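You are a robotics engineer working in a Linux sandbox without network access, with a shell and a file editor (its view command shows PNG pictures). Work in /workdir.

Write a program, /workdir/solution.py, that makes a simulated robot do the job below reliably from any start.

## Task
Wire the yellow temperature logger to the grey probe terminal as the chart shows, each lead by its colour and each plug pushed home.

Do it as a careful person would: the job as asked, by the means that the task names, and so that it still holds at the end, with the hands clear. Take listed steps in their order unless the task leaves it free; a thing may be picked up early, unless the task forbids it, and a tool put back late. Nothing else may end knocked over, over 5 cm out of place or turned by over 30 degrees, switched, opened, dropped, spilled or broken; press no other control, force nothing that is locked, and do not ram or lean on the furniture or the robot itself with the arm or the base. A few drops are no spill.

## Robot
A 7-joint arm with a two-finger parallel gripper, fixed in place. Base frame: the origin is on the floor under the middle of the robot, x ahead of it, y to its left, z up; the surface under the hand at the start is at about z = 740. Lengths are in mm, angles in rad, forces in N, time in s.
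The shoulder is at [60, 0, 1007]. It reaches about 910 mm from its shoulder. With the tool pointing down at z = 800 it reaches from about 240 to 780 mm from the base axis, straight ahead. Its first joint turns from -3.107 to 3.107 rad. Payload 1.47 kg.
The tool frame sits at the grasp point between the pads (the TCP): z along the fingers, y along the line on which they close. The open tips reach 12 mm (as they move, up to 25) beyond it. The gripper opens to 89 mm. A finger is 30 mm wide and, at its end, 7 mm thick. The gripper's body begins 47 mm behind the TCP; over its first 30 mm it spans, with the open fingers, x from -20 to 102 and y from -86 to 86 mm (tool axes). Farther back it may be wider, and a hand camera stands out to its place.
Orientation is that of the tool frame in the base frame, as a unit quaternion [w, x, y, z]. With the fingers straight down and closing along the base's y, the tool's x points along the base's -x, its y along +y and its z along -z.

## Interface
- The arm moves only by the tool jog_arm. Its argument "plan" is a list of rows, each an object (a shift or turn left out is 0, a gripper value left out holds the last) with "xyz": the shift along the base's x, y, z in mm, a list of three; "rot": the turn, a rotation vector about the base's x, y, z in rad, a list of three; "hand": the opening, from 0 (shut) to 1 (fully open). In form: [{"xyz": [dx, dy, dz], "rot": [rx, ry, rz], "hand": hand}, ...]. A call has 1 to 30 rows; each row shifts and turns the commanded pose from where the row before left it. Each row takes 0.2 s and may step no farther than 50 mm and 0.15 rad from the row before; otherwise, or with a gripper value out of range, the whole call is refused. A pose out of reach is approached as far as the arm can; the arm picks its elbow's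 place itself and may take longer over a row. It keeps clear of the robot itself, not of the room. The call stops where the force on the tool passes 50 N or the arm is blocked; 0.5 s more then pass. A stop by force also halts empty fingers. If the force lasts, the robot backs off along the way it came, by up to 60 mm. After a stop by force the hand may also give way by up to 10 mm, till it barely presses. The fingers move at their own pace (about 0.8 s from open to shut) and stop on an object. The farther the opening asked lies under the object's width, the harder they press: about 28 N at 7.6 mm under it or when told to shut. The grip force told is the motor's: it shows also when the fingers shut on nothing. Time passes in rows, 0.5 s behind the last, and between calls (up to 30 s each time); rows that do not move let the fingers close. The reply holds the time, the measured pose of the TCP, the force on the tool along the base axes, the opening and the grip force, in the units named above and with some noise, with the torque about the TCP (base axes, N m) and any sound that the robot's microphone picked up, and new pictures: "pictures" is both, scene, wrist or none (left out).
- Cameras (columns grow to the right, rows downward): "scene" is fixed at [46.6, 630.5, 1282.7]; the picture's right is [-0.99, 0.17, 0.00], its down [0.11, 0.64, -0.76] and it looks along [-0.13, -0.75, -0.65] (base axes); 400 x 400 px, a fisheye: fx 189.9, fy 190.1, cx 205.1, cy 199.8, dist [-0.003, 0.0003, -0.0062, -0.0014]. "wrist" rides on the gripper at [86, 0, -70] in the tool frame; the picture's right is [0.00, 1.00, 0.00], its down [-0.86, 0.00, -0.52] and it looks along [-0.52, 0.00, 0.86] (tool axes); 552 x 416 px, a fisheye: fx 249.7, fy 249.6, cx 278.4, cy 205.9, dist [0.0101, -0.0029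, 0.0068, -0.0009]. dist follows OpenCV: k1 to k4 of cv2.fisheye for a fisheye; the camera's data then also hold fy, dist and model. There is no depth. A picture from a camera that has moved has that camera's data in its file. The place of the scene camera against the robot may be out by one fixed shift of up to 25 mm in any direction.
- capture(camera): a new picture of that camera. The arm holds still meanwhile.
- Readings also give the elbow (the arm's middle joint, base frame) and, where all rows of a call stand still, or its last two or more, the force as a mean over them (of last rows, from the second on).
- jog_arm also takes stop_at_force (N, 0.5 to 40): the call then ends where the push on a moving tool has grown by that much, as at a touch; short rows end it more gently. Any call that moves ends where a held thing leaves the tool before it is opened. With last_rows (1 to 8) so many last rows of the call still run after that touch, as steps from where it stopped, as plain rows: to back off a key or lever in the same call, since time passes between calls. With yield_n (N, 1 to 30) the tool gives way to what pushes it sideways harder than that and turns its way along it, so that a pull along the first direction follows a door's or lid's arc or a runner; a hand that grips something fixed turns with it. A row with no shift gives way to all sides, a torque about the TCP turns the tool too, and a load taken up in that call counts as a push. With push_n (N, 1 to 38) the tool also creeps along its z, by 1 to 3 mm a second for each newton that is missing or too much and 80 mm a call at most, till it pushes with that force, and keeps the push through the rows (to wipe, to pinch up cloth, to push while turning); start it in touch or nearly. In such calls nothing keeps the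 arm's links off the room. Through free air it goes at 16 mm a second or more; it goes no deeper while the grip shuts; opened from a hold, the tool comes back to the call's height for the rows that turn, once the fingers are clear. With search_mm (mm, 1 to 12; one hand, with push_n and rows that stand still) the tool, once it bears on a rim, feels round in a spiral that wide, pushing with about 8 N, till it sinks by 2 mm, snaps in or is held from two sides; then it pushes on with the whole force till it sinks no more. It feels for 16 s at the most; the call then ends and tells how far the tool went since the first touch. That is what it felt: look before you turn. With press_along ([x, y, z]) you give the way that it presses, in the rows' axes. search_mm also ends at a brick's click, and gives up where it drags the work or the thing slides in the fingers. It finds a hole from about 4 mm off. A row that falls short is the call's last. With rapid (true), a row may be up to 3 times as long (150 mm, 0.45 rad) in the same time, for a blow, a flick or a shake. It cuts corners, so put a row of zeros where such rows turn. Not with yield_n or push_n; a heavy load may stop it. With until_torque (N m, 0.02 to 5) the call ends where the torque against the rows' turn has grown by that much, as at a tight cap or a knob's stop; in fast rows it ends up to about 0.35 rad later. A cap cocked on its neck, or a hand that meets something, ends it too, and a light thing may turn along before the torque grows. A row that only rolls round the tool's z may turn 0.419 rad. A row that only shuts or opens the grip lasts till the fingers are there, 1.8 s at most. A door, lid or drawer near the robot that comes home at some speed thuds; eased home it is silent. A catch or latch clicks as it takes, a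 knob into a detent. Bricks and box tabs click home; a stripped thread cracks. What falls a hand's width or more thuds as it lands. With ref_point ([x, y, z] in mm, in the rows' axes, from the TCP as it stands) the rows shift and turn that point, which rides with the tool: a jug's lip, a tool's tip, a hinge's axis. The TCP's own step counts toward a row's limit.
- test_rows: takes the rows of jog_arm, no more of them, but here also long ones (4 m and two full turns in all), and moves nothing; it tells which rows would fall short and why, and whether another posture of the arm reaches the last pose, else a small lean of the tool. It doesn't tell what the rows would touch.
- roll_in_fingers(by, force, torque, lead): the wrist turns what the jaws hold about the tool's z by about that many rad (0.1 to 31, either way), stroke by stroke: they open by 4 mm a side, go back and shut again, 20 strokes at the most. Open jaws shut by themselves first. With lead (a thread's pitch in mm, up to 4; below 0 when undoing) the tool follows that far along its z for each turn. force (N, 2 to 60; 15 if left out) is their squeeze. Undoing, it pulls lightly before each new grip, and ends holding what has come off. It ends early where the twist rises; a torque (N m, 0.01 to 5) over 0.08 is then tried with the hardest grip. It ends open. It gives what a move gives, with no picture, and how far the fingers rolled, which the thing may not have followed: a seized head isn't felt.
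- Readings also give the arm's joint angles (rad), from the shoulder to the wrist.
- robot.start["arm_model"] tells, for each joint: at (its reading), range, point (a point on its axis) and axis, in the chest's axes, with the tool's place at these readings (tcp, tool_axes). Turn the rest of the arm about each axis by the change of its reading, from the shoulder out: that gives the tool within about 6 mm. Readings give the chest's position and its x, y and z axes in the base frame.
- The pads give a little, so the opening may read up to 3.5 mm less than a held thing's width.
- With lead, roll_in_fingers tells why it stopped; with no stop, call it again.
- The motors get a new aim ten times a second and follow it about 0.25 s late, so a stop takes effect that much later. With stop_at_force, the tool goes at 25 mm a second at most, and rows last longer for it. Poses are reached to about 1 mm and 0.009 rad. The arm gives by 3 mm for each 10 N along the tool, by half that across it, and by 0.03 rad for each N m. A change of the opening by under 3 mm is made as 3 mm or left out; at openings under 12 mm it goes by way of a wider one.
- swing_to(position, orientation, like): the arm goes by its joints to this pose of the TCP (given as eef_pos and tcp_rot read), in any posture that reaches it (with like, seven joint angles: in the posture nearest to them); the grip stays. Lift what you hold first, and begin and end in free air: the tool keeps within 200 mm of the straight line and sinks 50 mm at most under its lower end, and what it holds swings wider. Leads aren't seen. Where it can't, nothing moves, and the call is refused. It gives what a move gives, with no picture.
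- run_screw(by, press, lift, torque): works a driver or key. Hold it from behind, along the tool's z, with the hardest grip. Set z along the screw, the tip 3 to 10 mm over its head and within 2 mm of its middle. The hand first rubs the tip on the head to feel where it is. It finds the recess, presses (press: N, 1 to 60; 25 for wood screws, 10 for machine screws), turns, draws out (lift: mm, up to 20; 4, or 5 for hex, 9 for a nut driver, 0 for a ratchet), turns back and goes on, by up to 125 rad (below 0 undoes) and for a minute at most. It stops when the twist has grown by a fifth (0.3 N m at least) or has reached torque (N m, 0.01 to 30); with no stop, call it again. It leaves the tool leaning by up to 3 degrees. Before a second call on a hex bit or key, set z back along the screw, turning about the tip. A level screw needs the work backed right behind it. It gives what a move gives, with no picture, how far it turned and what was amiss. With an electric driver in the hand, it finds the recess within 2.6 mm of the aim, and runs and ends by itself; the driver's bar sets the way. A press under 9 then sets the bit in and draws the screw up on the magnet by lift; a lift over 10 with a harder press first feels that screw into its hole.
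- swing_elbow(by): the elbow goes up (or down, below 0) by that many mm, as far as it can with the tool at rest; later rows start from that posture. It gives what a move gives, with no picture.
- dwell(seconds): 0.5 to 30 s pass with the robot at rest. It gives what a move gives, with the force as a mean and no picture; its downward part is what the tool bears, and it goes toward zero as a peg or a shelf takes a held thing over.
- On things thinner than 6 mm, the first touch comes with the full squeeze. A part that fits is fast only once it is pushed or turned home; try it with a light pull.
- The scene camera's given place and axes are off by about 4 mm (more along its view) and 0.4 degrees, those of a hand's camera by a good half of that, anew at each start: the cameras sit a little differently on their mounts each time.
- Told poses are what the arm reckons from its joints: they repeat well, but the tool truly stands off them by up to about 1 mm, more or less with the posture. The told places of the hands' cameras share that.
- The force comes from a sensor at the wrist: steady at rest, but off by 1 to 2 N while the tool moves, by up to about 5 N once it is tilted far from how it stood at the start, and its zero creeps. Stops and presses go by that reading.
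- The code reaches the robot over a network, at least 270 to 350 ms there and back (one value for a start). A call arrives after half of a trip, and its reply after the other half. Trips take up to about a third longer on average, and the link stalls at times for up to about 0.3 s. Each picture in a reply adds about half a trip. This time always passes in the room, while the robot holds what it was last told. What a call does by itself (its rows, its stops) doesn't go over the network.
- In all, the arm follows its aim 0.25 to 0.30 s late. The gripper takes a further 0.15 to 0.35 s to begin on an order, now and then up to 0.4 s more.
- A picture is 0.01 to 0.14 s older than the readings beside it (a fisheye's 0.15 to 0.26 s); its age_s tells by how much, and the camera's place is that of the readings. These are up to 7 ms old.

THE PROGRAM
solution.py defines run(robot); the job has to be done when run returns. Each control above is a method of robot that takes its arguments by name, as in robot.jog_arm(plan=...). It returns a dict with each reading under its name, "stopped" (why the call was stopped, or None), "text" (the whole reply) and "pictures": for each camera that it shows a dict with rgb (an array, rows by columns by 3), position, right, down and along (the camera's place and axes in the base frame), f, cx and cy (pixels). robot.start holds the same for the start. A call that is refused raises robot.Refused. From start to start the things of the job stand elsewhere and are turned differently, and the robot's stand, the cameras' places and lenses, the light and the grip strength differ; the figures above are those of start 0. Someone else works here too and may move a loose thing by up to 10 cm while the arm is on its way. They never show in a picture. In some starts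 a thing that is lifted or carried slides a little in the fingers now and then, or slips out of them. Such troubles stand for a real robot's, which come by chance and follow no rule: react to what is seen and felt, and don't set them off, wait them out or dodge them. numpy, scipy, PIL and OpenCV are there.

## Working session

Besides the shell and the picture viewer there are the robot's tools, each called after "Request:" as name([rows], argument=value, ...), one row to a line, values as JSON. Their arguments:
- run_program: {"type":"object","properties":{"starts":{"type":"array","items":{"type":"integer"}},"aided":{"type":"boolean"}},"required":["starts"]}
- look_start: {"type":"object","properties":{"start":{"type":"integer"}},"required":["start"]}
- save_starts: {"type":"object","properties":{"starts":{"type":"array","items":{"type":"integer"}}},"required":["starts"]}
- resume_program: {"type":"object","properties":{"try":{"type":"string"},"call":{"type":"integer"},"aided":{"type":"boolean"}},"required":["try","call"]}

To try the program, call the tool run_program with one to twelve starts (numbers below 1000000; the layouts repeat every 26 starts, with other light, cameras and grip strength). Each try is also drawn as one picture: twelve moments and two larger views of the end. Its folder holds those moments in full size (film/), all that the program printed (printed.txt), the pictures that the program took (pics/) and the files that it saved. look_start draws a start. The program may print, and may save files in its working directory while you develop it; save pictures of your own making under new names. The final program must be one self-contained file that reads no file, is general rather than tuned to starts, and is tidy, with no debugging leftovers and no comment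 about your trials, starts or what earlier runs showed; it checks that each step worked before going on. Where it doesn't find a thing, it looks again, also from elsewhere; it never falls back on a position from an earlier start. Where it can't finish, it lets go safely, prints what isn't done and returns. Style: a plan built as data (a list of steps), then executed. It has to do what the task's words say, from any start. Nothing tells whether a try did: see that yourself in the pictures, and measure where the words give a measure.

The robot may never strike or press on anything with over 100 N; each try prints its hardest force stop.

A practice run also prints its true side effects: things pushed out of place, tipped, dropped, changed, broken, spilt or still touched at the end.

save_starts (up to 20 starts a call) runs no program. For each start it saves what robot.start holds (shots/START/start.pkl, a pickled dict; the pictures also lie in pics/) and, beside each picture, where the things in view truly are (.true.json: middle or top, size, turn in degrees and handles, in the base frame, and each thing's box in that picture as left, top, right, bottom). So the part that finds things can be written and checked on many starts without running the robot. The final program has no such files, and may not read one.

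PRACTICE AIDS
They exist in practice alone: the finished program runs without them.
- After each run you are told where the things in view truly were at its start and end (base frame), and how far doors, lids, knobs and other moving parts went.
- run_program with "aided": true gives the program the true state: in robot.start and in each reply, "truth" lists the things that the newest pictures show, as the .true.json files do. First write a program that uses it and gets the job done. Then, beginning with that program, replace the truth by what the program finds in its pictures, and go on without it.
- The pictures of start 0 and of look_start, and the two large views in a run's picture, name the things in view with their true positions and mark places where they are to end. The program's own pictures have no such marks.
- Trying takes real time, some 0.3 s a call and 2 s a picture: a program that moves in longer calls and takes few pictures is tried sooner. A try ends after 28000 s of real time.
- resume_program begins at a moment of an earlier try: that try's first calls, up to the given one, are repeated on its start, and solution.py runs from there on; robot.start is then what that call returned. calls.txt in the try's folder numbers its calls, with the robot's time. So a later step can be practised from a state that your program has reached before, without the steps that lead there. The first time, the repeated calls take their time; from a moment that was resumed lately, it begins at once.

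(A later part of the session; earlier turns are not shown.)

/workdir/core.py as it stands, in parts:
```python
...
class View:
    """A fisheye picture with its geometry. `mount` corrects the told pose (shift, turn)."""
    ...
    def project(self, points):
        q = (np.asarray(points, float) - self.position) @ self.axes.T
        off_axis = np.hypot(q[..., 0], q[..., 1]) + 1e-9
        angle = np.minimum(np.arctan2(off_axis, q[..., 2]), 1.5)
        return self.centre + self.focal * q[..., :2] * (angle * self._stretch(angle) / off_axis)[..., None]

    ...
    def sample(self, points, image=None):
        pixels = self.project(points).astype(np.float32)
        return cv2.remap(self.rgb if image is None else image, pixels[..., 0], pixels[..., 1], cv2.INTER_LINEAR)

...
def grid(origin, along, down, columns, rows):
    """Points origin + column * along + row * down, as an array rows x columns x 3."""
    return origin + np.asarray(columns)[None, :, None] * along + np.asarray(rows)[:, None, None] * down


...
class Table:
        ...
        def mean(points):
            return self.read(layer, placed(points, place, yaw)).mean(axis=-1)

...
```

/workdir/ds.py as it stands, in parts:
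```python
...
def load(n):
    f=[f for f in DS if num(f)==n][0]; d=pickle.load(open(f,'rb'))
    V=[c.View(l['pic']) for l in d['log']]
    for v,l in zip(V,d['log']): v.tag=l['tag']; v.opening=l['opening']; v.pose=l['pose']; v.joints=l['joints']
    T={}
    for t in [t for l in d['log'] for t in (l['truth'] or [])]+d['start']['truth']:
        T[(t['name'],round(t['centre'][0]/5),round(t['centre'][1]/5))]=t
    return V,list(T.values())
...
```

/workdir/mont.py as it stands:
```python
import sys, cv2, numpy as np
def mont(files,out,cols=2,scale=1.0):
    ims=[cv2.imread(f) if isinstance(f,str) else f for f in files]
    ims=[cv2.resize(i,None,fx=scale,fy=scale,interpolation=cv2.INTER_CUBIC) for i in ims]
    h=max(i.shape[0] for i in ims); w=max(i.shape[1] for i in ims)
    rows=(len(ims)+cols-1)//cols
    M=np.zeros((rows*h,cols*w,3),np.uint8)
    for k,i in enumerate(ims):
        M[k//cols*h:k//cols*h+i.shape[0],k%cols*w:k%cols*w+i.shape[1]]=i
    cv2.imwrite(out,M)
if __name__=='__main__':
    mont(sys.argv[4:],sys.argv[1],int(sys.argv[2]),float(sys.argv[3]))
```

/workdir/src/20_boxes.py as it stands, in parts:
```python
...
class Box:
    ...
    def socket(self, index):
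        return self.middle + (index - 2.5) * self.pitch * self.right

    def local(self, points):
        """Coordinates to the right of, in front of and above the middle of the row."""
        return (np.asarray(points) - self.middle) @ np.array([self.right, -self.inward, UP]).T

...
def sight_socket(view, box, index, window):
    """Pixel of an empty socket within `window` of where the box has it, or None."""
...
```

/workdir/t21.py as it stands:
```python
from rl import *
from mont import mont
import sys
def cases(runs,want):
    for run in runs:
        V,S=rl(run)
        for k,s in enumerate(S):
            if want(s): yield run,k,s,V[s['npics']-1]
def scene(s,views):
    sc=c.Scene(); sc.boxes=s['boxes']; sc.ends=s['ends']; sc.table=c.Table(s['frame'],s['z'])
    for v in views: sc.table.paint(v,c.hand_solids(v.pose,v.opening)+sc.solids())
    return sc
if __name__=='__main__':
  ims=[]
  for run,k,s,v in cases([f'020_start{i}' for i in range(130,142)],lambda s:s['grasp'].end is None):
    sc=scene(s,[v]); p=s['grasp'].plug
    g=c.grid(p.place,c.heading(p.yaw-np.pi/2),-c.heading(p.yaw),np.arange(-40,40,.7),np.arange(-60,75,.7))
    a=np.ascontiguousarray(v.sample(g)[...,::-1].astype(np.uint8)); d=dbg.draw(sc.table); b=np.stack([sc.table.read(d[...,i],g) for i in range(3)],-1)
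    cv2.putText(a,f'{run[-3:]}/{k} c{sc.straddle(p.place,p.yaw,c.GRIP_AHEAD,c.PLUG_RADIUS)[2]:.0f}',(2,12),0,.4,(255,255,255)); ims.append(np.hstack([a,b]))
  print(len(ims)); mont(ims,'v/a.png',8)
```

```bash
cd /workdir && sed -n 1,175p runs/027_start174/log.txt | cut -c1-200
```

```text
find_logger real=0 0
   #1 t=2 rows=8  -> [298.6 366.  960.5] w=88.9/0 el=-60 F=[0.8 0.  0.3]   
   #2 picture 0
find_terminal real=3 0
   #3 t=5 rows=6  -> [  0.4  70.5 114.4] w=88.9/0 el=57 F=[0.6 0.  0.4]   
   #4 picture 1
   #5 t=8 rows=8  -> [271.2  69.4 115.8] w=88.9/0 el=34 F=[0.5 0.  0.4]   
   #6 picture 2
read_wiring real=8 0
   #7 t=11 rows=6  -> [198.9   9.9 284.5] w=88.9/0 el=18 F=[0.8 0.  0.5]   
   #8 picture 3
   #9 t=14 rows=7  -> [119.9 191.1 200.2] w=88.9/0 el=-20 F=[ 0.2 -0.1 -0.1]   
   #10 t=17 rows=swing  -> [119.9 190.2 200.1] w=88.9/0 el=-2 F=[ 0.1 -0.1 -0.1]   
   #11 t=22 rows=swing  -> [302.   59.3  94.5] w=88.9/0 el=15 F=[ 0.2  0.  -0.1]   
   #12 picture 4
map_table real=24 0
   #13 t=24 rows=swing  -> [390.2 164.9  90.8] w=88.9/0 el=-0 F=[ 0.5 -0.5  0.4]   
   #14 picture 5
   #15 t=27 rows=swing  -> [189.7 169.3  91. ] w=88.9/0 el=3 F=[ 0.5 -0.3  0.3]   
   #16 picture 6
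   #17 t=30 rows=swing  -> [ -0.5 169.4  90.8] w=88.9/0 el=10 F=[0.3 0.  0.6]   
   #18 picture 7
   #19 t=32 rows=swing  -> [-190.3  134.    91.3] w=88.9/0 el=14 F=[0.4 0.2 0.2]   
   #20 picture 8
   #21 t=36 rows=5  -> [-80.  230.9  71.3] w=14.0/0 el=-7 F=[-0.1 -0.1 -0.1]   
   #22 t=38 rows=5  -> [-80.2 231.1  -6.6] w=14.0/0 el=-9 F=[-0.2  0.3 -0.1]   
   #23 t=42 rows=21 stop_at_force=2.5 -> [-80.7 231.  -17.7] w=14.0/0 el=-11 F=[-0.3  0.   0.2]  STOP stopped in row 16: the force on the tool chan 
   #24 t=47 rows=20 stop_at_force=5 -> [-80.4 230.6  90.5] w=14.0/0 el=-7 F=[-0.2 -0.2 -0.2]   
wire_one_end real=44 0
choose_grasp real=44
   #25 t=49 rows=swing  -> [-190.3  135.1   91. ] w=14.0/0 el=14 F=[0.2 0.  0.3]   
   #26 t=51 rows=3  -> [-190.1  135.2   91.2] w=88.9/0 el=14 F=[ 0.6 -0.   0.3]   
   #27 picture 9
   #28 t=54 rows=swing  -> [ -0.4 170.   91.5] w=88.9/0 el=6 F=[ 0.6 -0.1  0.2]   
   #29 picture 10
   #30 t=56 rows=swing  -> [189.8 169.6  91.1] w=88.9/0 el=-3 F=[ 0.8 -0.1 -0.2]   
   #31 picture 11
   #32 t=59 rows=swing  -> [390.8 163.9  91.2] w=88.9/0 el=3 F=[0.4 0.1 0.3]   
   #33 picture 12
   #34 t=64 rows=swing  -> [ -7.4 161.1  91.6] w=88.9/0 el=-3 F=[1.  0.  0.5]   
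   #35 picture 13
tug real=64 [orange at [-13.2  91.1] yaw 0.11 pitch 0.2 open 25.5 clutter 0 score 1.32 cost 115 -> tug [ -1.4 200.4]]
   #36 t=68 rows=3  -> [-11.7  91.4  91.4] w=26.1/0 el=-11 F=[ 0.4 -0.1 -0.1]   
   #37 t=70 rows=4  -> [-13.3  90.8  38.8] w=26.1/0 el=-12 F=[ 0.4 -0.3  0.2]   
   #38 t=73 rows=13 stop_at_force=4 -> [-13.4  90.8  -9. ] w=26.1/0 el=-13 F=[ 0.5 -0.1  0.3]   
   #39 t=77 rows=16 stop_at_force=2.5 -> [-13.7  91.  -16.1] w=26.1/0 el=-12 F=[ 0.4 -0.2  0.6]  STOP stopped in row 13: the force on the tool chan 
   #40 t=78 rows=2  -> [-13.7  91.  -16.1] w=26.1/0 el=-12 F=[ 0.3 -0.3  0.5]   
   #41 t=80 rows=3  -> [-13.7  90.9 -15.2] w=14.0/28 el=-12 F=[ 0.3 -0.1  0.4]   
   #42 t=86 rows=17 stop_at_force=3 -> [ -1.5 200.6  -2.3] w=14.0/28 el=-8 F=[0.6 0.2 0.1]   
   #43 t=88 rows=7 stop_at_force=2.5 -> [ -1.8 200.6 -12.6] w=14.0/28 el=-8 F=[ 0.3  0.2 -0.2]   
   #44 t=90 rows=3  -> [ -1.7 200.9 -12.8] w=21.8/0 el=-8 F=[0.5 0.  0.3]   
   #45 t=96 rows=19 stop_at_force=5 -> [ -1.2 200.6  91.6] w=21.8/0 el=-2 F=[ 0.3  0.  -0.1]   
choose_grasp real=92
   #46 t=97 rows=swing  -> [-190.8  134.8   91.4] w=21.8/0 el=14 F=[0.7 0.5 0.4]   
   #47 t=100 rows=3  -> [-190.1  135.2   91.8] w=88.9/0 el=15 F=[ 0.5 -0.1  0.3]   
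   #48 picture 14
   #49 t=102 rows=swing  -> [ -0.1 169.6  92.1] w=88.9/0 el=6 F=[ 0.6 -0.1  0.4]   
   #50 picture 15
   #51 t=105 rows=swing  -> [190.1 169.1  91.9] w=88.9/0 el=-3 F=[ 0.7 -0.1  0.4]   
   #52 picture 16
   #53 t=108 rows=swing  -> [390.4 164.4  90.7] w=88.9/0 el=3 F=[0.5 0.1 0.1]   
   #54 picture 17
   #55 t=112 rows=swing  -> [ 51.2 201.1  91.3] w=88.9/0 el=1 F=[0.7 0.2 0.6]   
   #56 picture 18
tug real=109 [orange at [ 29.3 134.2] yaw 0.36 pitch 0.0 open 25.5 clutter 0 score 1.28 cost 100 -> tug [108.6 237.2]]
   #57 t=117 rows=4  -> [ 28.7 135.3  91.2] w=25.0/0 el=-1 F=[ 0.   0.  -0.3]   
   #58 t=118 rows=4  -> [ 28.6 134.4  36.9] w=25.0/0 el=-2 F=[ 0.   0.2 -0.1]   
   #59 t=122 rows=14 stop_at_force=4 -> [ 28.9 133.9 -11.6] w=25.0/0 el=-3 F=[ 0.   0.1 -0.2]   
   #60 t=126 rows=16 stop_at_force=2.5 -> [ 28.6 133.6 -18.6] w=25.0/0 el=-3 F=[-0.3 -0.2  0.7]  STOP stopped in row 14: the force on the tool chan 
   #61 t=127 rows=2  -> [ 28.5 133.6 -18.6] w=25.0/0 el=-3 F=[0.  0.2 0. ]   
   #62 t=129 rows=3  -> [ 28.7 133.6 -17.6] w=14.4/28 el=-3 F=[-0.1 -0.1  0.1]   
   #63 t=136 rows=20 stop_at_force=3 -> [109.3 237.1  -2.7] w=14.4/28 el=-3 F=[ 0.2  0.  -0.3]   
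   #64 t=138 rows=8 stop_at_force=2.5 -> [109.8 237.6 -15.1] w=14.4/28 el=-3 F=[ 0.   0.1 -0.1]   
   #65 t=140 rows=3  -> [109.9 237.5 -16. ] w=22.6/0 el=-3 F=[-0.1  0.1 -0.1]   
   #66 t=145 rows=19 stop_at_force=5 -> [109.3 237.   92.4] w=22.6/0 el=2 F=[-0.2  0.1 -0.2]   
choose_grasp real=138
   #67 t=148 rows=swing  -> [388.3 163.7  91.2] w=22.6/0 el=1 F=[0.4 0.  0.6]   
   #68 t=151 rows=3  -> [390.2 164.1  91.3] w=88.9/0 el=0 F=[ 0.5 -0.   0.5]   
   #69 picture 19
   #70 t=154 rows=swing  -> [189.5 169.4  91.3] w=88.9/0 el=0 F=[0.5 0.  0.3]   
   #71 picture 20
   #72 t=156 rows=swing  -> [ -0.3 169.5  91.7] w=88.9/0 el=9 F=[0.4 0.  0.1]   
   #73 picture 21
   #74 t=159 rows=swing  -> [-190.7  134.5   91.3] w=88.9/0 el=14 F=[0.5 0.1 0.4]   
   #75 picture 22
   #76 t=163 rows=swing  -> [152.  203.7  91.3] w=88.9/0 el=11 F=[0.6 0.3 0.7]   
   #77 picture 23
   #78 t=166 rows=swing  -> [132.6 166.   91.5] w=88.9/0 el=-0 F=[0.6 0.1 0.8]   
   #79 picture 24
pick real=157 [blue at [ 95.  106.6] yaw 0.58 pitch 0.0 open 25.5 clutter 0 score 1.32 cost 0 -> logger0]
   #80 t=169 rows=4  -> [ 95.9 106.1  91.4] w=25.4/0 el=-21 F=[-0.1  0.1  0.1]   
   #81 t=170 rows=4  -> [ 95.1 106.9  37.6] w=25.4/0 el=-25 F=[ 0.   0.1 -0.1]   
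   #82 t=174 rows=13 stop_at_force=4 -> [ 95.2 107.1 -10.3] w=25.4/0 el=-29 F=[-0.1  0.2  0.1]   
   #83 t=177 rows=11 stop_at_force=2.5 -> [ 94.1 106.3 -17.4] w=25.4/0 el=-30 F=[0.1 0.3 0. ]   
   #84 t=179 rows=3  -> [ 94.2 106.4 -17.4] w=14.0/28 el=-30 F=[-0.1  0.2  0.1]   
carry real=164 [blue at [ 95.  106.6] yaw 0.58 pitch 0.0 open 25.5 clutter 0 score 1.32 cost 0 -> logger0]
   #85 t=192 rows=19 stop_at_force=7 -> [-98.9  63.   50.8] w=14.0/27 el=-21 F=[0.4 0.1 0. ]   
   #86 picture 25
insert real=197 [blue at [ 95.  106.6] yaw 0.58 pitch 0.0 open 25.5 clutter 0 score 1.32 cost 0 -> logger0]
   #87 t=195 rows=9 stop_at_force=8 -> [-98.4  43.8  18.4] w=14.0/28 el=-20 F=[ 0.   0.  -0.2]   
   #88 t=197 rows=3 stop_at_force=8 -> [-99.2  40.2  18.8] w=14.0/27 el=-18 F=[-0.5 -1.3 -0.5]   
   #89 t=198 rows=25 stop_at_force=4 -> [-98.9  39.9  18.8] w=14.0/28 el=-18 F=[-0.3 -1.  -0.3]  STOP stopped in row 3: the force on the tool chang 
   #90 t=201 rows=8 push_n=10 yield_n=1 -> [-97.9  33.7  19.2] w=14.0/27 el=-17 F=[-4.  -4.7  0.2]   
   #91 t=202 rows=6 stop_at_force=1 -> [-97.7  33.1  19. ] w=14.0/28 el=-18 F=[ 1.   3.8 -2.9]  STOP stopped in row 2: the force on the tool chang 
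   #92 t=205 rows=10 stop_at_force=18 -> [-97.3  49.8  21.2] w=14.0/28 el=-19 F=[ 0.   0.2 -0.1]   
   #93 t=206 rows=4 stop_at_force=8 -> [-98.7  50.5  12.9] w=14.0/28 el=1 F=[0.6 0.1 0.3]   
   #94 t=208 rows=3 stop_at_force=8 -> [-99.6  46.2  11.9] w=14.0/28 el=0 F=[ 0.4 -0.1  0.5]   
   #95 t=210 rows=25 stop_at_force=4 -> [-99.6  44.9  11.4] w=14.0/28 el=1 F=[ 0.3 -0.4  0.5]  STOP stopped in row 5: the force on the tool chang 
   #96 t=212 rows=8 push_n=10 yield_n=1 -> [-101.    44.3   10.2] w=14.0/28 el=-1 F=[-6.3 -7.   0.9]   
   #97 t=229 rows=8 push_n=10 search_mm=5 -> [-97.4  41.    5.6] w=14.0/28 el=-2 F=[-4.6 -6.4 -0.2]   [4.8, -0.7, -4.5]
   #98 t=231 rows=6 stop_at_force=1 -> [-97.4  41.    5.6] w=14.0/28 el=-2 F=[ 0.3 -0.3  0.1]  STOP stopped in row 3: the force on the tool chang 
   #99 t=234 rows=10 stop_at_force=18 -> [-97.8  56.7   5.7] w=14.0/28 el=-2 F=[0.9 0.  0.3]   
   #100 t=235 rows=4 stop_at_force=8 -> [-98.9  47.   16.1] w=14.0/28 el=-13 F=[ 0.2 -0.2  0. ]   
   #101 t=237 rows=3 stop_at_force=8 -> [-98.5  42.2  17. ] w=14.0/28 el=-14 F=[0.2 0.1 0.2]   
   #102 t=238 rows=25 stop_at_force=4 -> [-99.1  42.1  16.9] w=14.0/28 el=-14 F=[-0.1 -0.3  0.1]  STOP stopped in row 4: the force on the tool chang 
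   #103 t=241 rows=8 push_n=10 yield_n=1 -> [-100.4   41.7   15.4] w=14.0/28 el=-15 F=[-6.5 -6.   0.8]   
   #104 t=253 rows=8 push_n=10 search_mm=5 -> [-97.7  37.4  13.3] w=14.0/28 el=-12 F=[-5.7 -5.6 -0.9]  STOP stopped in row 8: it sank and bears again, or [4.9, 0.6, -2.3]
   #105 t=255 rows=6 stop_at_force=1 -> [-97.7  37.4  13.3] w=14.0/28 el=-12 F=[ 0.   0.1 -0.2]  STOP stopped in row 2: the force on the tool chang 
   #106 t=257 rows=10 stop_at_force=18 -> [-98.1  53.   13.1] w=14.0/28 el=-13 F=[ 0.3 -0.1  0.1]   
   #107 t=259 rows=4 stop_at_force=8 -> [-99.2  41.1  16.8] w=14.0/28 el=-22 F=[-0.3  0.1 -0.3]   
   #108 t=261 rows=3 stop_at_force=8 -> [-99.6  37.   17.1] w=14.0/28 el=-20 F=[-3.4 -2.2 -0.1]   
   #109 t=262 rows=25 stop_at_force=4 -> [-99.5  36.9  17.4] w=14.0/28 el=-20 F=[-1.3 -0.4  0. ]  STOP stopped in row 4: the force on the tool chang 
   #110 t=265 rows=8 push_n=10 yield_n=1 -> [-100.6   36.1   16.1] w=14.0/28 el=-19 F=[-7.2 -5.8  0.5]   
   #111 t=278 rows=8 push_n=10 search_mm=5 -> [-97.5  30.9  21.6] w=14.0/28 el=-20 F=[-6.6 -4.8 -0. ]  STOP stopped in row 8: it sank and bears again, or [6.2, 0.9, 5.5]
   #112 t=279 rows=6 stop_at_force=1 -> [-97.5  30.8  21.6] w=14.0/28 el=-21 F=[-1.1 -1.2  0.1]  STOP stopped in row 2: the force on the tool chang 
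   #113 t=282 rows=9 stop_at_force=18 -> [-97.5  46.7  21.5] w=14.0/28 el=-25 F=[-0.1  0.2  0. ]   
   #114 t=283 rows=2 stop_at_force=8 -> [-99.4  43.5  19.4] w=14.0/28 el=-21 F=[0.  0.3 0. ]   
   #115 t=284 rows=3 stop_at_force=8 -> [-99.1  39.6  19. ] w=14.0/28 el=-18 F=[-0.3 -0.9  0.1]   
   #116 t=286 rows=25 stop_at_force=4 -> [-98.5  39.1  18.7] w=14.0/28 el=-19 F=[-0.1 -0.4  0.1]  STOP stopped in row 4: the force on the tool chang 
   #117 t=288 rows=8 push_n=10 yield_n=1 -> [-97.8  31.6  19.2] w=14.0/28 el=-19 F=[-4.5 -5.   0.7]   
   #118 t=306 rows=8 push_n=10 search_mm=5 -> [-97.2  29.2  18.7] w=14.0/28 el=-20 F=[-6.1 -4.9 -0.8]   [2.4, 1.3, -0.5]
   #119 t=307 rows=6 stop_at_force=1 -> [-97.2  29.2  18.8] w=14.0/28 el=-21 F=[-0.4 -0.7 -0.9]  STOP stopped in row 3: the force on the tool chang 
   #120 t=310 rows=9 stop_at_force=18 -> [-97.8  44.8  18.4] w=14.0/28 el=-22 F=[0.1 0.1 0. ]   
!! insert: the pin did not find the socket
set_down real=378 [blue at [ 95.  106.6] yaw 0.58 pitch 0.0 open 25.5 clutter 0 score 1.32 cost 0 -> logger0]
   #121 t=318 rows=21 stop_at_force=8 -> [ 23.8 105.4  50.9] w=14.0/28 el=-21 F=[-0.2  0.3 -0.2]   
   #122 t=322 rows=8 stop_at_force=8 -> [ 89.1 124.5  51.6] w=14.0/28 el=-17 F=[ 0.1  0.1 -0.1]   
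   #123 t=326 rows=18 stop_at_force=3 -> [ 89.2 124.8 -15. ] w=14.0/28 el=-20 F=[-0.2  0.  -0.1]   
   #124 t=328 rows=3  -> [ 89.2 124.7 -15. ] w=26.1/0 el=-20 F=[0.  0.2 0.1]   
   #125 t=334 rows=19 stop_at_force=5 -> [ 88.9 124.6  90.5] w=26.1/0 el=-14 F=[-0.2  0.1  0. ]   
wire_one_end real=420 1
choose_grasp real=420
   #126 t=335 rows=swing  -> [-190.8  135.4   91.3] w=26.1/0 el=14 F=[ 0.1 -0.1  0.3]   
   #127 t=338 rows=3  -> [-190.4  135.    91.2] w=88.9/0 el=15 F=[0.5 0.1 0.5]   
   #128 picture 26
   #129 t=340 rows=swing  -> [  0.1 170.1  91.2] w=88.9/0 el=6 F=[ 0.4 -0.2  0.4]   
   #130 picture 27
   #131 t=343 rows=swing  -> [189.9 169.2  91.6] w=88.9/0 el=-3 F=[0.6 0.  0.3]   
   #132 picture 28
   #133 t=346 rows=swing  -> [390.3 163.8  92. ] w=88.9/0 el=3 F=[0.6 0.2 0.4]   
   #134 picture 29
   #135 t=350 rows=swing  -> [116.1 231.9  91.4] w=88.9/0 el=-35 F=[ 0.6 -0.1  0.2]   
   #136 picture 30
tug real=437 [blue at [117.2 161. ] yaw -0.07 pitch 0.0 open 21.0 clutter 0 score 1.32 cost 130 -> tug [109.8 270.7]]
   #137 t=354 rows=4  -> [118.2 160.9  90.9] w=21.1/0 el=33 F=[0.  0.  0.1]   
   #138 t=355 rows=4  -> [116.7 160.7  36.3] w=21.1/0 el=49 F=[ 0.1  0.1 -0.1]   
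   #139 t=359 rows=13 stop_at_force=4 -> [116.6 160.8 -11.3] w=20.7/0 el=65 F=[-0.1  0.2  0.1]   
   #140 t=362 rows=16 stop_at_force=2.5 -> [116.4 160.8 -18.6] w=21.1/0 el=64 F=[0.  0.  0.3]  STOP stopped in row 14: the force on the tool chan 
   #141 t=364 rows=2  -> [116.4 160.8 -18.6] w=21.1/0 el=64 F=[0.  0.1 0.1]   
   #142 t=366 rows=3  -> [116.7 161.  -17.7] w=3.1/28 el=64 F=[-0.   0.1  0.1]   
   #143 t=372 rows=17 stop_at_force=3 -> [109.9 270.5  -3.9] w=3.1/28 el=22 F=[ 0.2  0.2 -0.2]   
   #144 t=374 rows=7 stop_at_force=2.5 -> [110.2 270.  -15. ] w=3.1/28 el=29 F=[ 0.3 -0.1  0. ]   
   #145 t=376 rows=3  -> [110.2 270.  -14.9] w=20.3/0 el=29 F=[0. 0. 0.]   
   #146 t=382 rows=19 stop_at_force=5 -> [110.6 269.7  91.7] w=20.3/0 el=-39 F=[-0.1  0.  -0.3]   
choose_grasp real=474
   #147 t=384 rows=swing  -> [390.5 163.9  91.7] w=20.3/0 el=1 F=[0.6 0.  0.5]   
   #148 t=386 rows=3  -> [390.  164.1  91.7] w=88.9/0 el=1 F=[0.6 0.1 0.4]   
   #149 picture 31
   #150 t=389 rows=swing  -> [189.5 169.3  91.5] w=88.9/0 el=1 F=[ 0.7 -0.2  0.4]   
   #151 picture 32
   #152 t=392 rows=swing  -> [ -0.3 169.7  90.7] w=88.9/0 el=10 F=[ 0.5 -0.2  0. ]   
   #153 picture 33
   #154 t=395 rows=swing  -> [-189.   134.9   91.2] w=88.9/0 el=18 F=[ 0.6 -0.1  0.3]   
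   #155 picture 34
   #156 t=401 rows=swing  -> [139.9 308.9  91.4] w=88.9/0 el=-97 F=[0.7 0.2 0.2]   
```

Request:
save_starts(starts=[174,168,169,167])

```text
shots/174: start.pkl, pics/000_scene.true.json, pics/000_wrist.true.json
shots/168: start.pkl, pics/000_scene.true.json, pics/000_wrist.true.json
shots/169: start.pkl, pics/000_scene.true.json, pics/000_wrist.true.json
shots/167: start.pkl, pics/000_scene.true.json, pics/000_wrist.true.json
```

```bash
cd /workdir && cat > t40.py <<'E'
import pickle,sys,glob,numpy as np,core as c
np.set_printoptions(suppress=True,precision=2,linewidth=200)
for f in sorted(glob.glob('runs/02[47]_*/log.pkl')):
    d=pickle.load(open(f,'rb'))
    if not d['snaps']: continue
    s=pickle.loads(d['snaps'][0]); L,T=s['boxes']['logger'],s['boxes']['terminal']
    print(f[5:17],'mount',s['mount'][:3],s['mount'][3:]*1000,'pitch %.2f %.2f'%(L.pitch,T.pitch),'T',L.local(T.middle),'dyaw %.2f'%np.degrees(T.yaw-L.yaw),'h %.1f'%(L.middle[2]-s['z']), L.socket(3)-11.5*L.inward)
E
python3 t40.py; python3 - <<'E'
import json
for t in json.load(open('/workdir/shots/174/pics/000_scene.true.json')):
    if isinstance(t,dict) and any(k in t['name'] for k in('logger','terminal','plug')): print(t)
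E
```

```text
024_start154 mount [ 1.21  1.01 -2.66] [ 2.   -3.15 -0.34] pitch 40.71 40.71 T [299.73   0.28   0.05] dyaw -0.12 h 44.8 [449.23 555.96 782.75]
024_start155 mount [ 0.82 -2.11 -2.73] [ 2.05 -0.38  4.85] pitch 40.17 40.19 T [299.92   0.07  -0.03] dyaw -0.04 h 44.2 [590.79 236.88 792.72]
024_start156 mount [ 2.49  0.89 -1.72] [-1.36 -0.14 -1.55] pitch 39.73 39.74 T [299.74  -0.32  -0.06] dyaw 0.09 h 43.7 [561.96 331.39 783.93]
024_start157 mount [-0.16 -0.53 -1.84] [-1.69  1.27 -6.1 ] pitch 38.92 38.87 T [299.69   0.08  -0.06] dyaw -0.03 h 42.8 [568.35 304.37 790.91]
024_start158 mount [0.12 0.44 3.17] [-1.77 -0.04  0.03] pitch 38.71 38.72 T [299.94  -0.13  -0.03] dyaw -0.00 h 42.6 [281.58 608.03 789.21]
024_start159 mount [ 1.17 -2.84  1.89] [ 0.15  4.13 -3.03] pitch 40.84 40.84 T [300.34   0.15  -0.  ] dyaw -0.06 h 44.9 [349.91 545.76 787.83]
024_start160 mount [-1.61 -0.07  0.82] [ 2.02 -1.89  0.19] pitch 40.19 40.27 T [299.94   0.36   0.06] dyaw -0.10 h 44.2 [412.54 573.83 787.93]
024_start161 mount [ 1.93 -2.62 -3.94] [-2.66  0.1  -1.93] pitch 40.28 40.33 T [299.93   0.04   0.09] dyaw -0.01 h 44.3 [593.44 274.14 788.29]
024_start162 mount [ 0.19 -0.48  2.8 ] [-3.07 -0.73  0.99] pitch 40.48 40.42 T [299.63  -0.67   0.  ] dyaw 0.23 h 44.5 [351.2  626.89 782.1 ]
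024_start163 mount [ 0.93 -2.99 -0.02] [ 2.61 -0.86  1.51] pitch 38.67 38.61 T [300.04  -0.09  -0.04] dyaw 0.05 h 42.5 [ 621.21 -191.56  783.43]
027_start164 mount [ 3.06  0.84 -1.79] [-0.79  2.48  2.67] pitch 39.97 39.98 T [300.32   0.23   0.01] dyaw -0.03 h 44.0 [575.1  180.39 783.36]
027_start165 mount [ 1.19 -0.26 -1.83] [-2.29  1.9  -2.69] pitch 39.83 39.86 T [300.07   0.14   0.04] dyaw -0.00 h 43.8 [224.78 636.58 789.71]
027_start166 mount [ 1.46 -2.02 -2.01] [ 1.34  0.8  -2.13] pitch 38.66 38.65 T [299.79   0.04  -0.01] dyaw -0.00 h 42.5 [589.32 303.73 774.23]
027_start167 mount [3.11 0.57 2.19] [-4.1  -6.43  2.29] pitch 39.84 39.86 T [299.83  -0.24  -0.02] dyaw 0.05 h 43.8 [706.79 178.28 778.15]
027_start168 mount [ 0.73 -1.65 -1.57] [-2.38 -5.88 -0.92] pitch 38.01 38.01 T [299.79  -0.14  -0.15] dyaw 0.01 h 41.9 [275.87 587.39 782.69]
027_start169 mount [ 2.73 -0.87  4.5 ] [-0.79  3.6  -6.78] pitch 39.76 39.76 T [300.1   -0.04  -0.05] dyaw -0.02 h 43.8 [274.92 603.72 792.07]
027_start170 mount [ 0.42 -1.   -1.26] [-5.14 -2.23 -0.18] pitch 39.99 39.99 T [299.9   -0.45  -0.02] dyaw 0.10 h 44.0 [569.35 367.93 785.2 ]
027_start171 mount [0.46 0.41 3.67] [-0.46  0.81  1.17] pitch 39.84 39.86 T [300.15  -0.06  -0.05] dyaw 0.01 h 43.9 [365.58 558.15 776.17]
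027_start172 mount [-1.06 -2.67 -1.19] [ 1.53 -1.27  0.14] pitch 37.89 37.91 T [300.09  -0.11   0.01] dyaw 0.11 h 41.7 [579.25 308.34 778.79]
027_start173 mount [ 0.3  -1.32  0.82] [ 3.16 -1.28 -0.64] pitch 40.54 40.51 T [300.28   0.16  -0.1 ] dyaw -0.08 h 44.6 [549.01 268.32 780.74]
027_start174 mount [ 1.18 -0.   -1.02] [ 2.27 -3.55  0.22] pitch 39.67 39.62 T [301.83  -0.38  -0.07] dyaw 0.11 h 43.6 [396.61 556.3  778.04]
027_start175 mount [ 3.56 -0.54 -1.18] [-1.06 -4.55 -5.21] pitch 38.67 38.65 T [299.16  -0.28  -0.03] dyaw 0.01 h 42.5 [595.03 165.45 788.34]
```

```bash
cd /workdir && cat > t41.py <<'E'
import pickle,sys,glob,numpy as np,core as c
np.set_printoptions(suppress=True,precision=2,linewidth=200)
for name in sys.argv[1:]:
    d=pickle.load(open(glob.glob(f'runs/{name}/log.pkl')[0],'rb'))
    s=pickle.loads(d['snaps'][0]); B=s['boxes']; L=B['logger']
    print(name)
    for i,p in enumerate(d['pics'][:18]):
        v=c.View(p['pic'],s['mount']); out=''
        for n,b in B.items():
            e=[]
            for k in range(6):
                px=c.sight_socket(v,b,k,8)
                if px is not None: e.append(px-v.project(b.socket(k)))
            out+=f' {n} {len(e)} '+(f'{np.mean(e,0)} sd {np.std(e,0)}' if e else '')
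        print(i,L.local(v.position),'age',p['pic'].get('age_s'),out)
E
python3 t41.py 027_start174 027_start173
```

```text
027_start174
0 [ 81.68 300.5  235.69] age 0.228  logger 6 [-0.36  0.15] sd [0.05 0.04] terminal 3 [-0.08 -0.08] sd [0.03 0.07]
1 [-18.07 182.1  159.32] age 0.212  logger 6 [ 0.14 -0.05] sd [0.07 0.04] terminal 4 [ 0.25 -0.07] sd [0.03 0.08]
2 [218.46 162.75 167.73] age 0.223  logger 3 [ 0.21 -0.12] sd [0.04 0.05] terminal 6 [ 0.03 -0.05] sd [0.06 0.04]
3 [148.74 105.94 307.93] age 0.24  logger 0  terminal 4 [-0.2   0.15] sd [0.02 0.12]
4 [301.49  -1.44 187.65] age 0.227  logger 0  terminal 0 
5 [389.79 104.34 183.55] age 0.24  logger 0  terminal 0 
6 [190.52 108.43 183.35] age 0.214  logger 0  terminal 0 
7 [ -0.25 108.42 183.15] age 0.228  logger 0  terminal 0 
8 [-190.46   74.06  183.55] age 0.229  logger 0  terminal 0 
9 [-189.57   75.03  184.35] age 0.219  logger 0  terminal 0 
10 [  0.22 109.44 185.05] age 0.223  logger 0  terminal 0 
11 [190.32 108.52 184.35] age 0.22  logger 0  terminal 0 
12 [390.51 103.77 184.45] age 0.217  logger 0  terminal 0 
13 [-12.5  101.49 184.65] age 0.221  logger 0  terminal 0 
14 [-190.19   75.17  185.35] age 0.232  logger 0  terminal 0 
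15 [ -0.26 109.56 184.65] age 0.233  logger 0  terminal 0 
16 [190.36 108.94 184.85] age 0.217  logger 0  terminal 0 
17 [390.07 103.67 183.95] age 0.231  logger 0  terminal 0 
027_start173
0 [110.49 307.3  229.33] age 0.195  logger 6 [-0.12 -0.12] sd [0.02 0.03] terminal 5 [-0.15 -0.1 ] sd [0.03 0.02]
1 [-15.83 176.34 155.15] age 0.183  logger 6 [-0.   -0.03] sd [0.06 0.06] terminal 4 [-0.22  0.  ] sd [0.01 0.1 ]
2 [214.48 153.12 163.47] age 0.188  logger 3 [0.08 0.24] sd [0.07 0.07] terminal 6 [ 0.12 -0.  ] sd [0.07 0.06]
3 [148.4  104.81 308.88] age 0.202  logger 0  terminal 4 [0.17 0.1 ] sd [0.04 0.07]
4 [300.23  -0.06 187.95] age 0.2  logger 0  terminal 0 
5 [389.93 104.36 184.05] age 0.208  logger 0  terminal 6 [0.23 0.13] sd [0.04 0.03]
6 [189.97  99.7  179.58] age 0.202  logger 4 [-0.2   0.17] sd [0.04 0.06] terminal 5 [-0.24 -0.  ] sd [0.1  0.12]
7 [ -0.32 109.24 184.25] age 0.193  logger 6 [-0.04 -0.22] sd [0.06 0.02] terminal 2 [ 0.22 -0.3 ] sd [0.07 0.01]
8 [-189.25   73.8   184.45] age 0.211  logger 4 [0.22 0.14] sd [0.08 0.03] terminal 0 
9 [-189.56   73.87  181.34] age 0.206  logger 4 [-0.08  0.1 ] sd [0.02 0.06] terminal 0 
10 [ -0.09 108.96 182.35] age 0.2  logger 6 [ 0.02 -0.46] sd [0.34 0.08] terminal 2 [ 0.79 -0.16] sd [0.13 0.03]
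11 [189.52  99.24 177.38] age 0.182  logger 4 [ 0.12 -0.19] sd [0.05 0.06] terminal 5 [ 0.02 -0.27] sd [0.13 0.09]
12 [389.88 103.96 181.94] age 0.189  logger 0  terminal 6 [0.01 0.02] sd [0.05 0.08]
13 [202.15 100.04 177.27] age 0.192  logger 5 [-0.25 -0.2 ] sd [0.17 0.06] terminal 1 [-0.24  0.  ] sd [0. 0.]
14 [ 99.9   -2.5  136.84] age 0.204  logger 0  terminal 0 
15 [-190.23   73.58  181.45] age 0.2  logger 4 [0.18 0.08] sd [0.04 0.02] terminal 0 
16 [ -0.59 108.91 181.55] age 0.194  logger 5 [-0.23 -0.03] sd [0.04 0.02] terminal 2 [ 0.02 -0.12] sd [0.16 0.06]
17 [189.3   99.42 177.78] age 0.195  logger 3 [ 0.06 -0.45] sd [0.07 0.06] terminal 5 [ 0.06 -0.23] sd [0.09 0.06]
```

```bash
cd /workdir && cat > t42.py <<'E'
import pickle,sys,glob,numpy as np,core as c,cv2
np.set_printoptions(suppress=True,precision=2,linewidth=200)
rows=[]
old=c.peak; S=[]
def pk(x):
    r=old(x); S.append(r[1]); return r
c.peak=pk
for name in sys.argv[1:]:
    d=pickle.load(open(glob.glob(f'runs/{name}/log.pkl')[0],'rb'))
    s=pickle.loads(d['snaps'][0]); B=s['boxes']; L=B['logger']
    r=[]
    for i,n in ((5,'terminal'),(7,'logger')):
        v=c.View(d['pics'][i]['pic'],s['mount']); b=B[n]
        S.clear(); [c.sight_socket(v,b,k,14) for k in range(6)]; print(name,i,np.array(S))
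        fl=v.sample(c.grid(b.middle,b.right,-c.UP,np.arange(-138,138,.5),np.arange(-40,40,.5)))
        r.append(np.vstack([v.rgb,fl]))
    rows.append(np.hstack(r))
cv2.imwrite('v/a.png',np.vstack(rows)[...,::-1])
E
python3 t42.py 027_start174 027_start173
```

```text
027_start174 5 [0.38 0.36 0.34 0.32 0.26 0.29]
027_start174 7 [0.23 0.29 0.32 0.3  0.36 0.28]
027_start173 5 [0.79 0.84 0.85 0.86 0.84 0.86]
027_start173 7 [0.93 0.94 0.95 0.95 0.94 0.93][ WARN:0@0.383] global loadsave.cpp:1063 imwrite_ Unsupported depth image for selected encoder is fallbacked to CV_8U.
```

View /workdir/v/a.png

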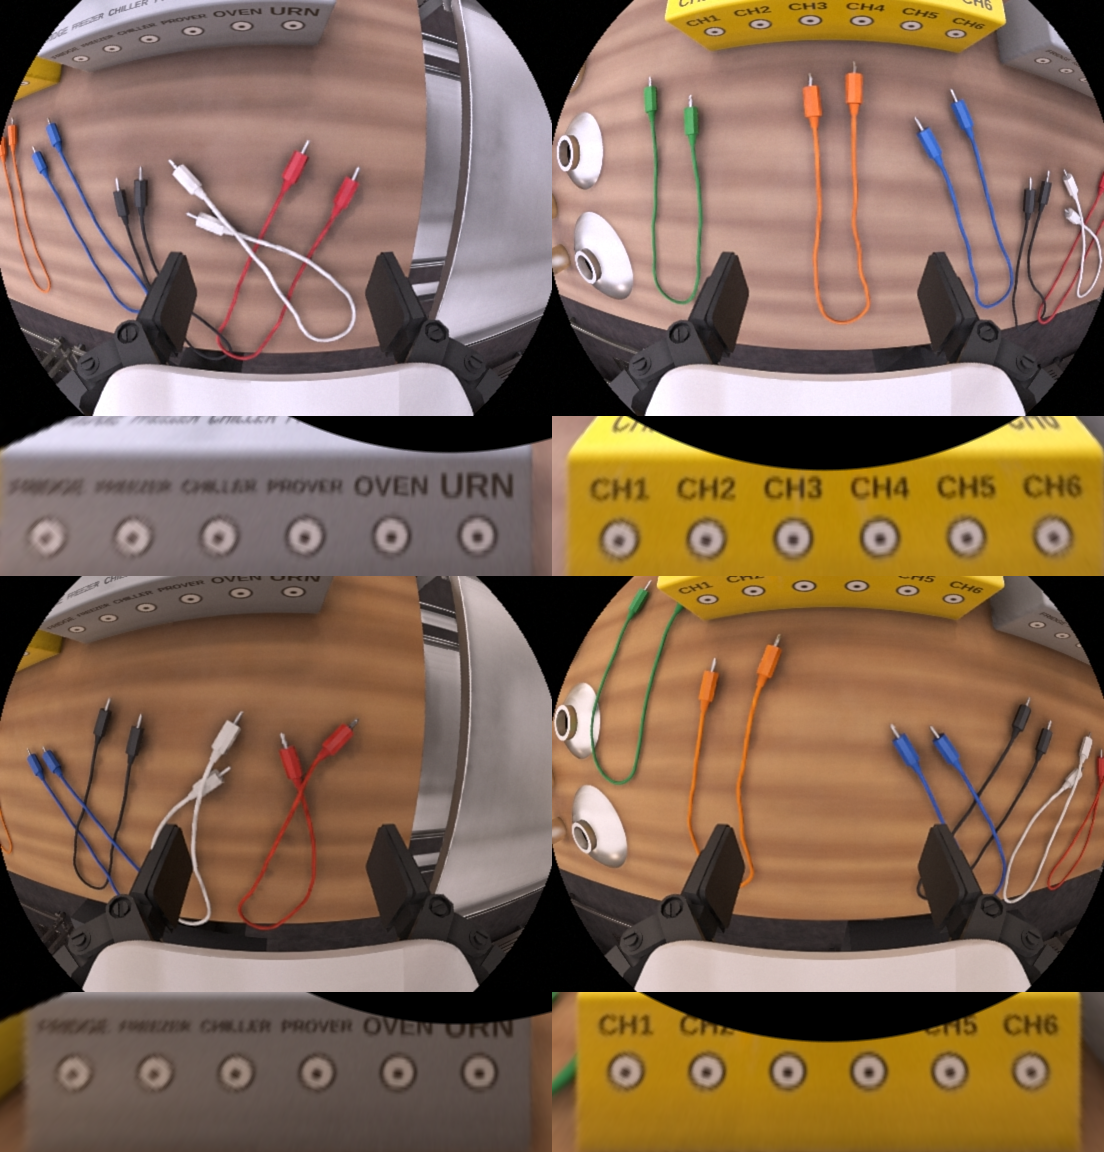

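```bash
cd /workdir && cat ms.py t34.py && python3 ms.py 027_start169:14:26
```

```text
import cv2,glob,sys
from mont import mont
ims=[]
for a in sys.argv[1:]:
    r,lo,hi=a.split(':'); d=glob.glob(f'runs/{r}*')[0]
    for i in range(int(lo),int(hi)+1):
        im=cv2.imread(f'{d}/map{i:02d}.png')
        if im is None: break
        im=cv2.resize(im[110:480,150:990],None,fx=.55,fy=.55,interpolation=cv2.INTER_AREA); cv2.putText(im,f'{r[-3:]}/{i}',(2,16),0,.5,(255,255,255),2); ims.append(im)
mont(ims,'v/a.png',4)
"""t34.py run n:k ... : what the planner would now do at that moment"""
from t21 import *
import time
ims=[]
for a in sys.argv[1:]:
    r,n,k=a.split(':'); k=int(k); V,S=rl(f'{r}_start{n}'); s=S[k]
    if k==-1:
        g=s['grasp']
        if g.end: s['ends'][[str(e) for e in s['ends']].index(str(g.end))].plugged=True
        vs=[v for v in V[s['npics']:] if v.where=='choose_grasp'][:9]
    else: vs=[v for v in V[S[k-1]['npics'] if k else 0:s['npics']] if v.where=='choose_grasp']
    sc=scene(s,vs); sc.loose={k:sc.loose_plugs(k) for k in c.COLOURS if sc.open_ends(k)}; t1=time.time()
    j=c.Job.__new__(c.Job); j.scene=sc; j.tried=[]; g=j.best_grasp(); t2=time.time()
    print(a,'%.1f'%(t2-t1),{k[:3]:int(sc.patience(k)) for k in sc.loose},g.plug.colour,round(g.cost),g.end and g.end.box,g.opening)
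    im=dbg.draw(sc.table,sum(sc.loose.values(),[g.plug]))
    for q in c.hand_solids(g.pose,g.opening)[:2]: cv2.polylines(im,[cv2.convexHull(np.array([dbg.cell(sc.table,p) for p in q],np.int32))],True,(0,255,255),1)
    if g.drag_to is not None: cv2.arrowedLine(im,dbg.cell(sc.table,g.pose[:3]),dbg.cell(sc.table,g.drag_to[:3]),(0,255,255),1)
    x=int(np.clip(dbg.cell(sc.table,g.pose[:3])[0],220,800)); im=im[150:520,x-220:x+220].copy(); cv2.putText(im,a,(2,14),0,.5,(255,255,255)); ims.append(im)
mont(ims,'v/a.png',4)[ WARN:0@0.080] global loadsave.cpp:275 findDecoder imread_('runs/027_start169/map26.png'): can't open/read file: check file path/integrity
```

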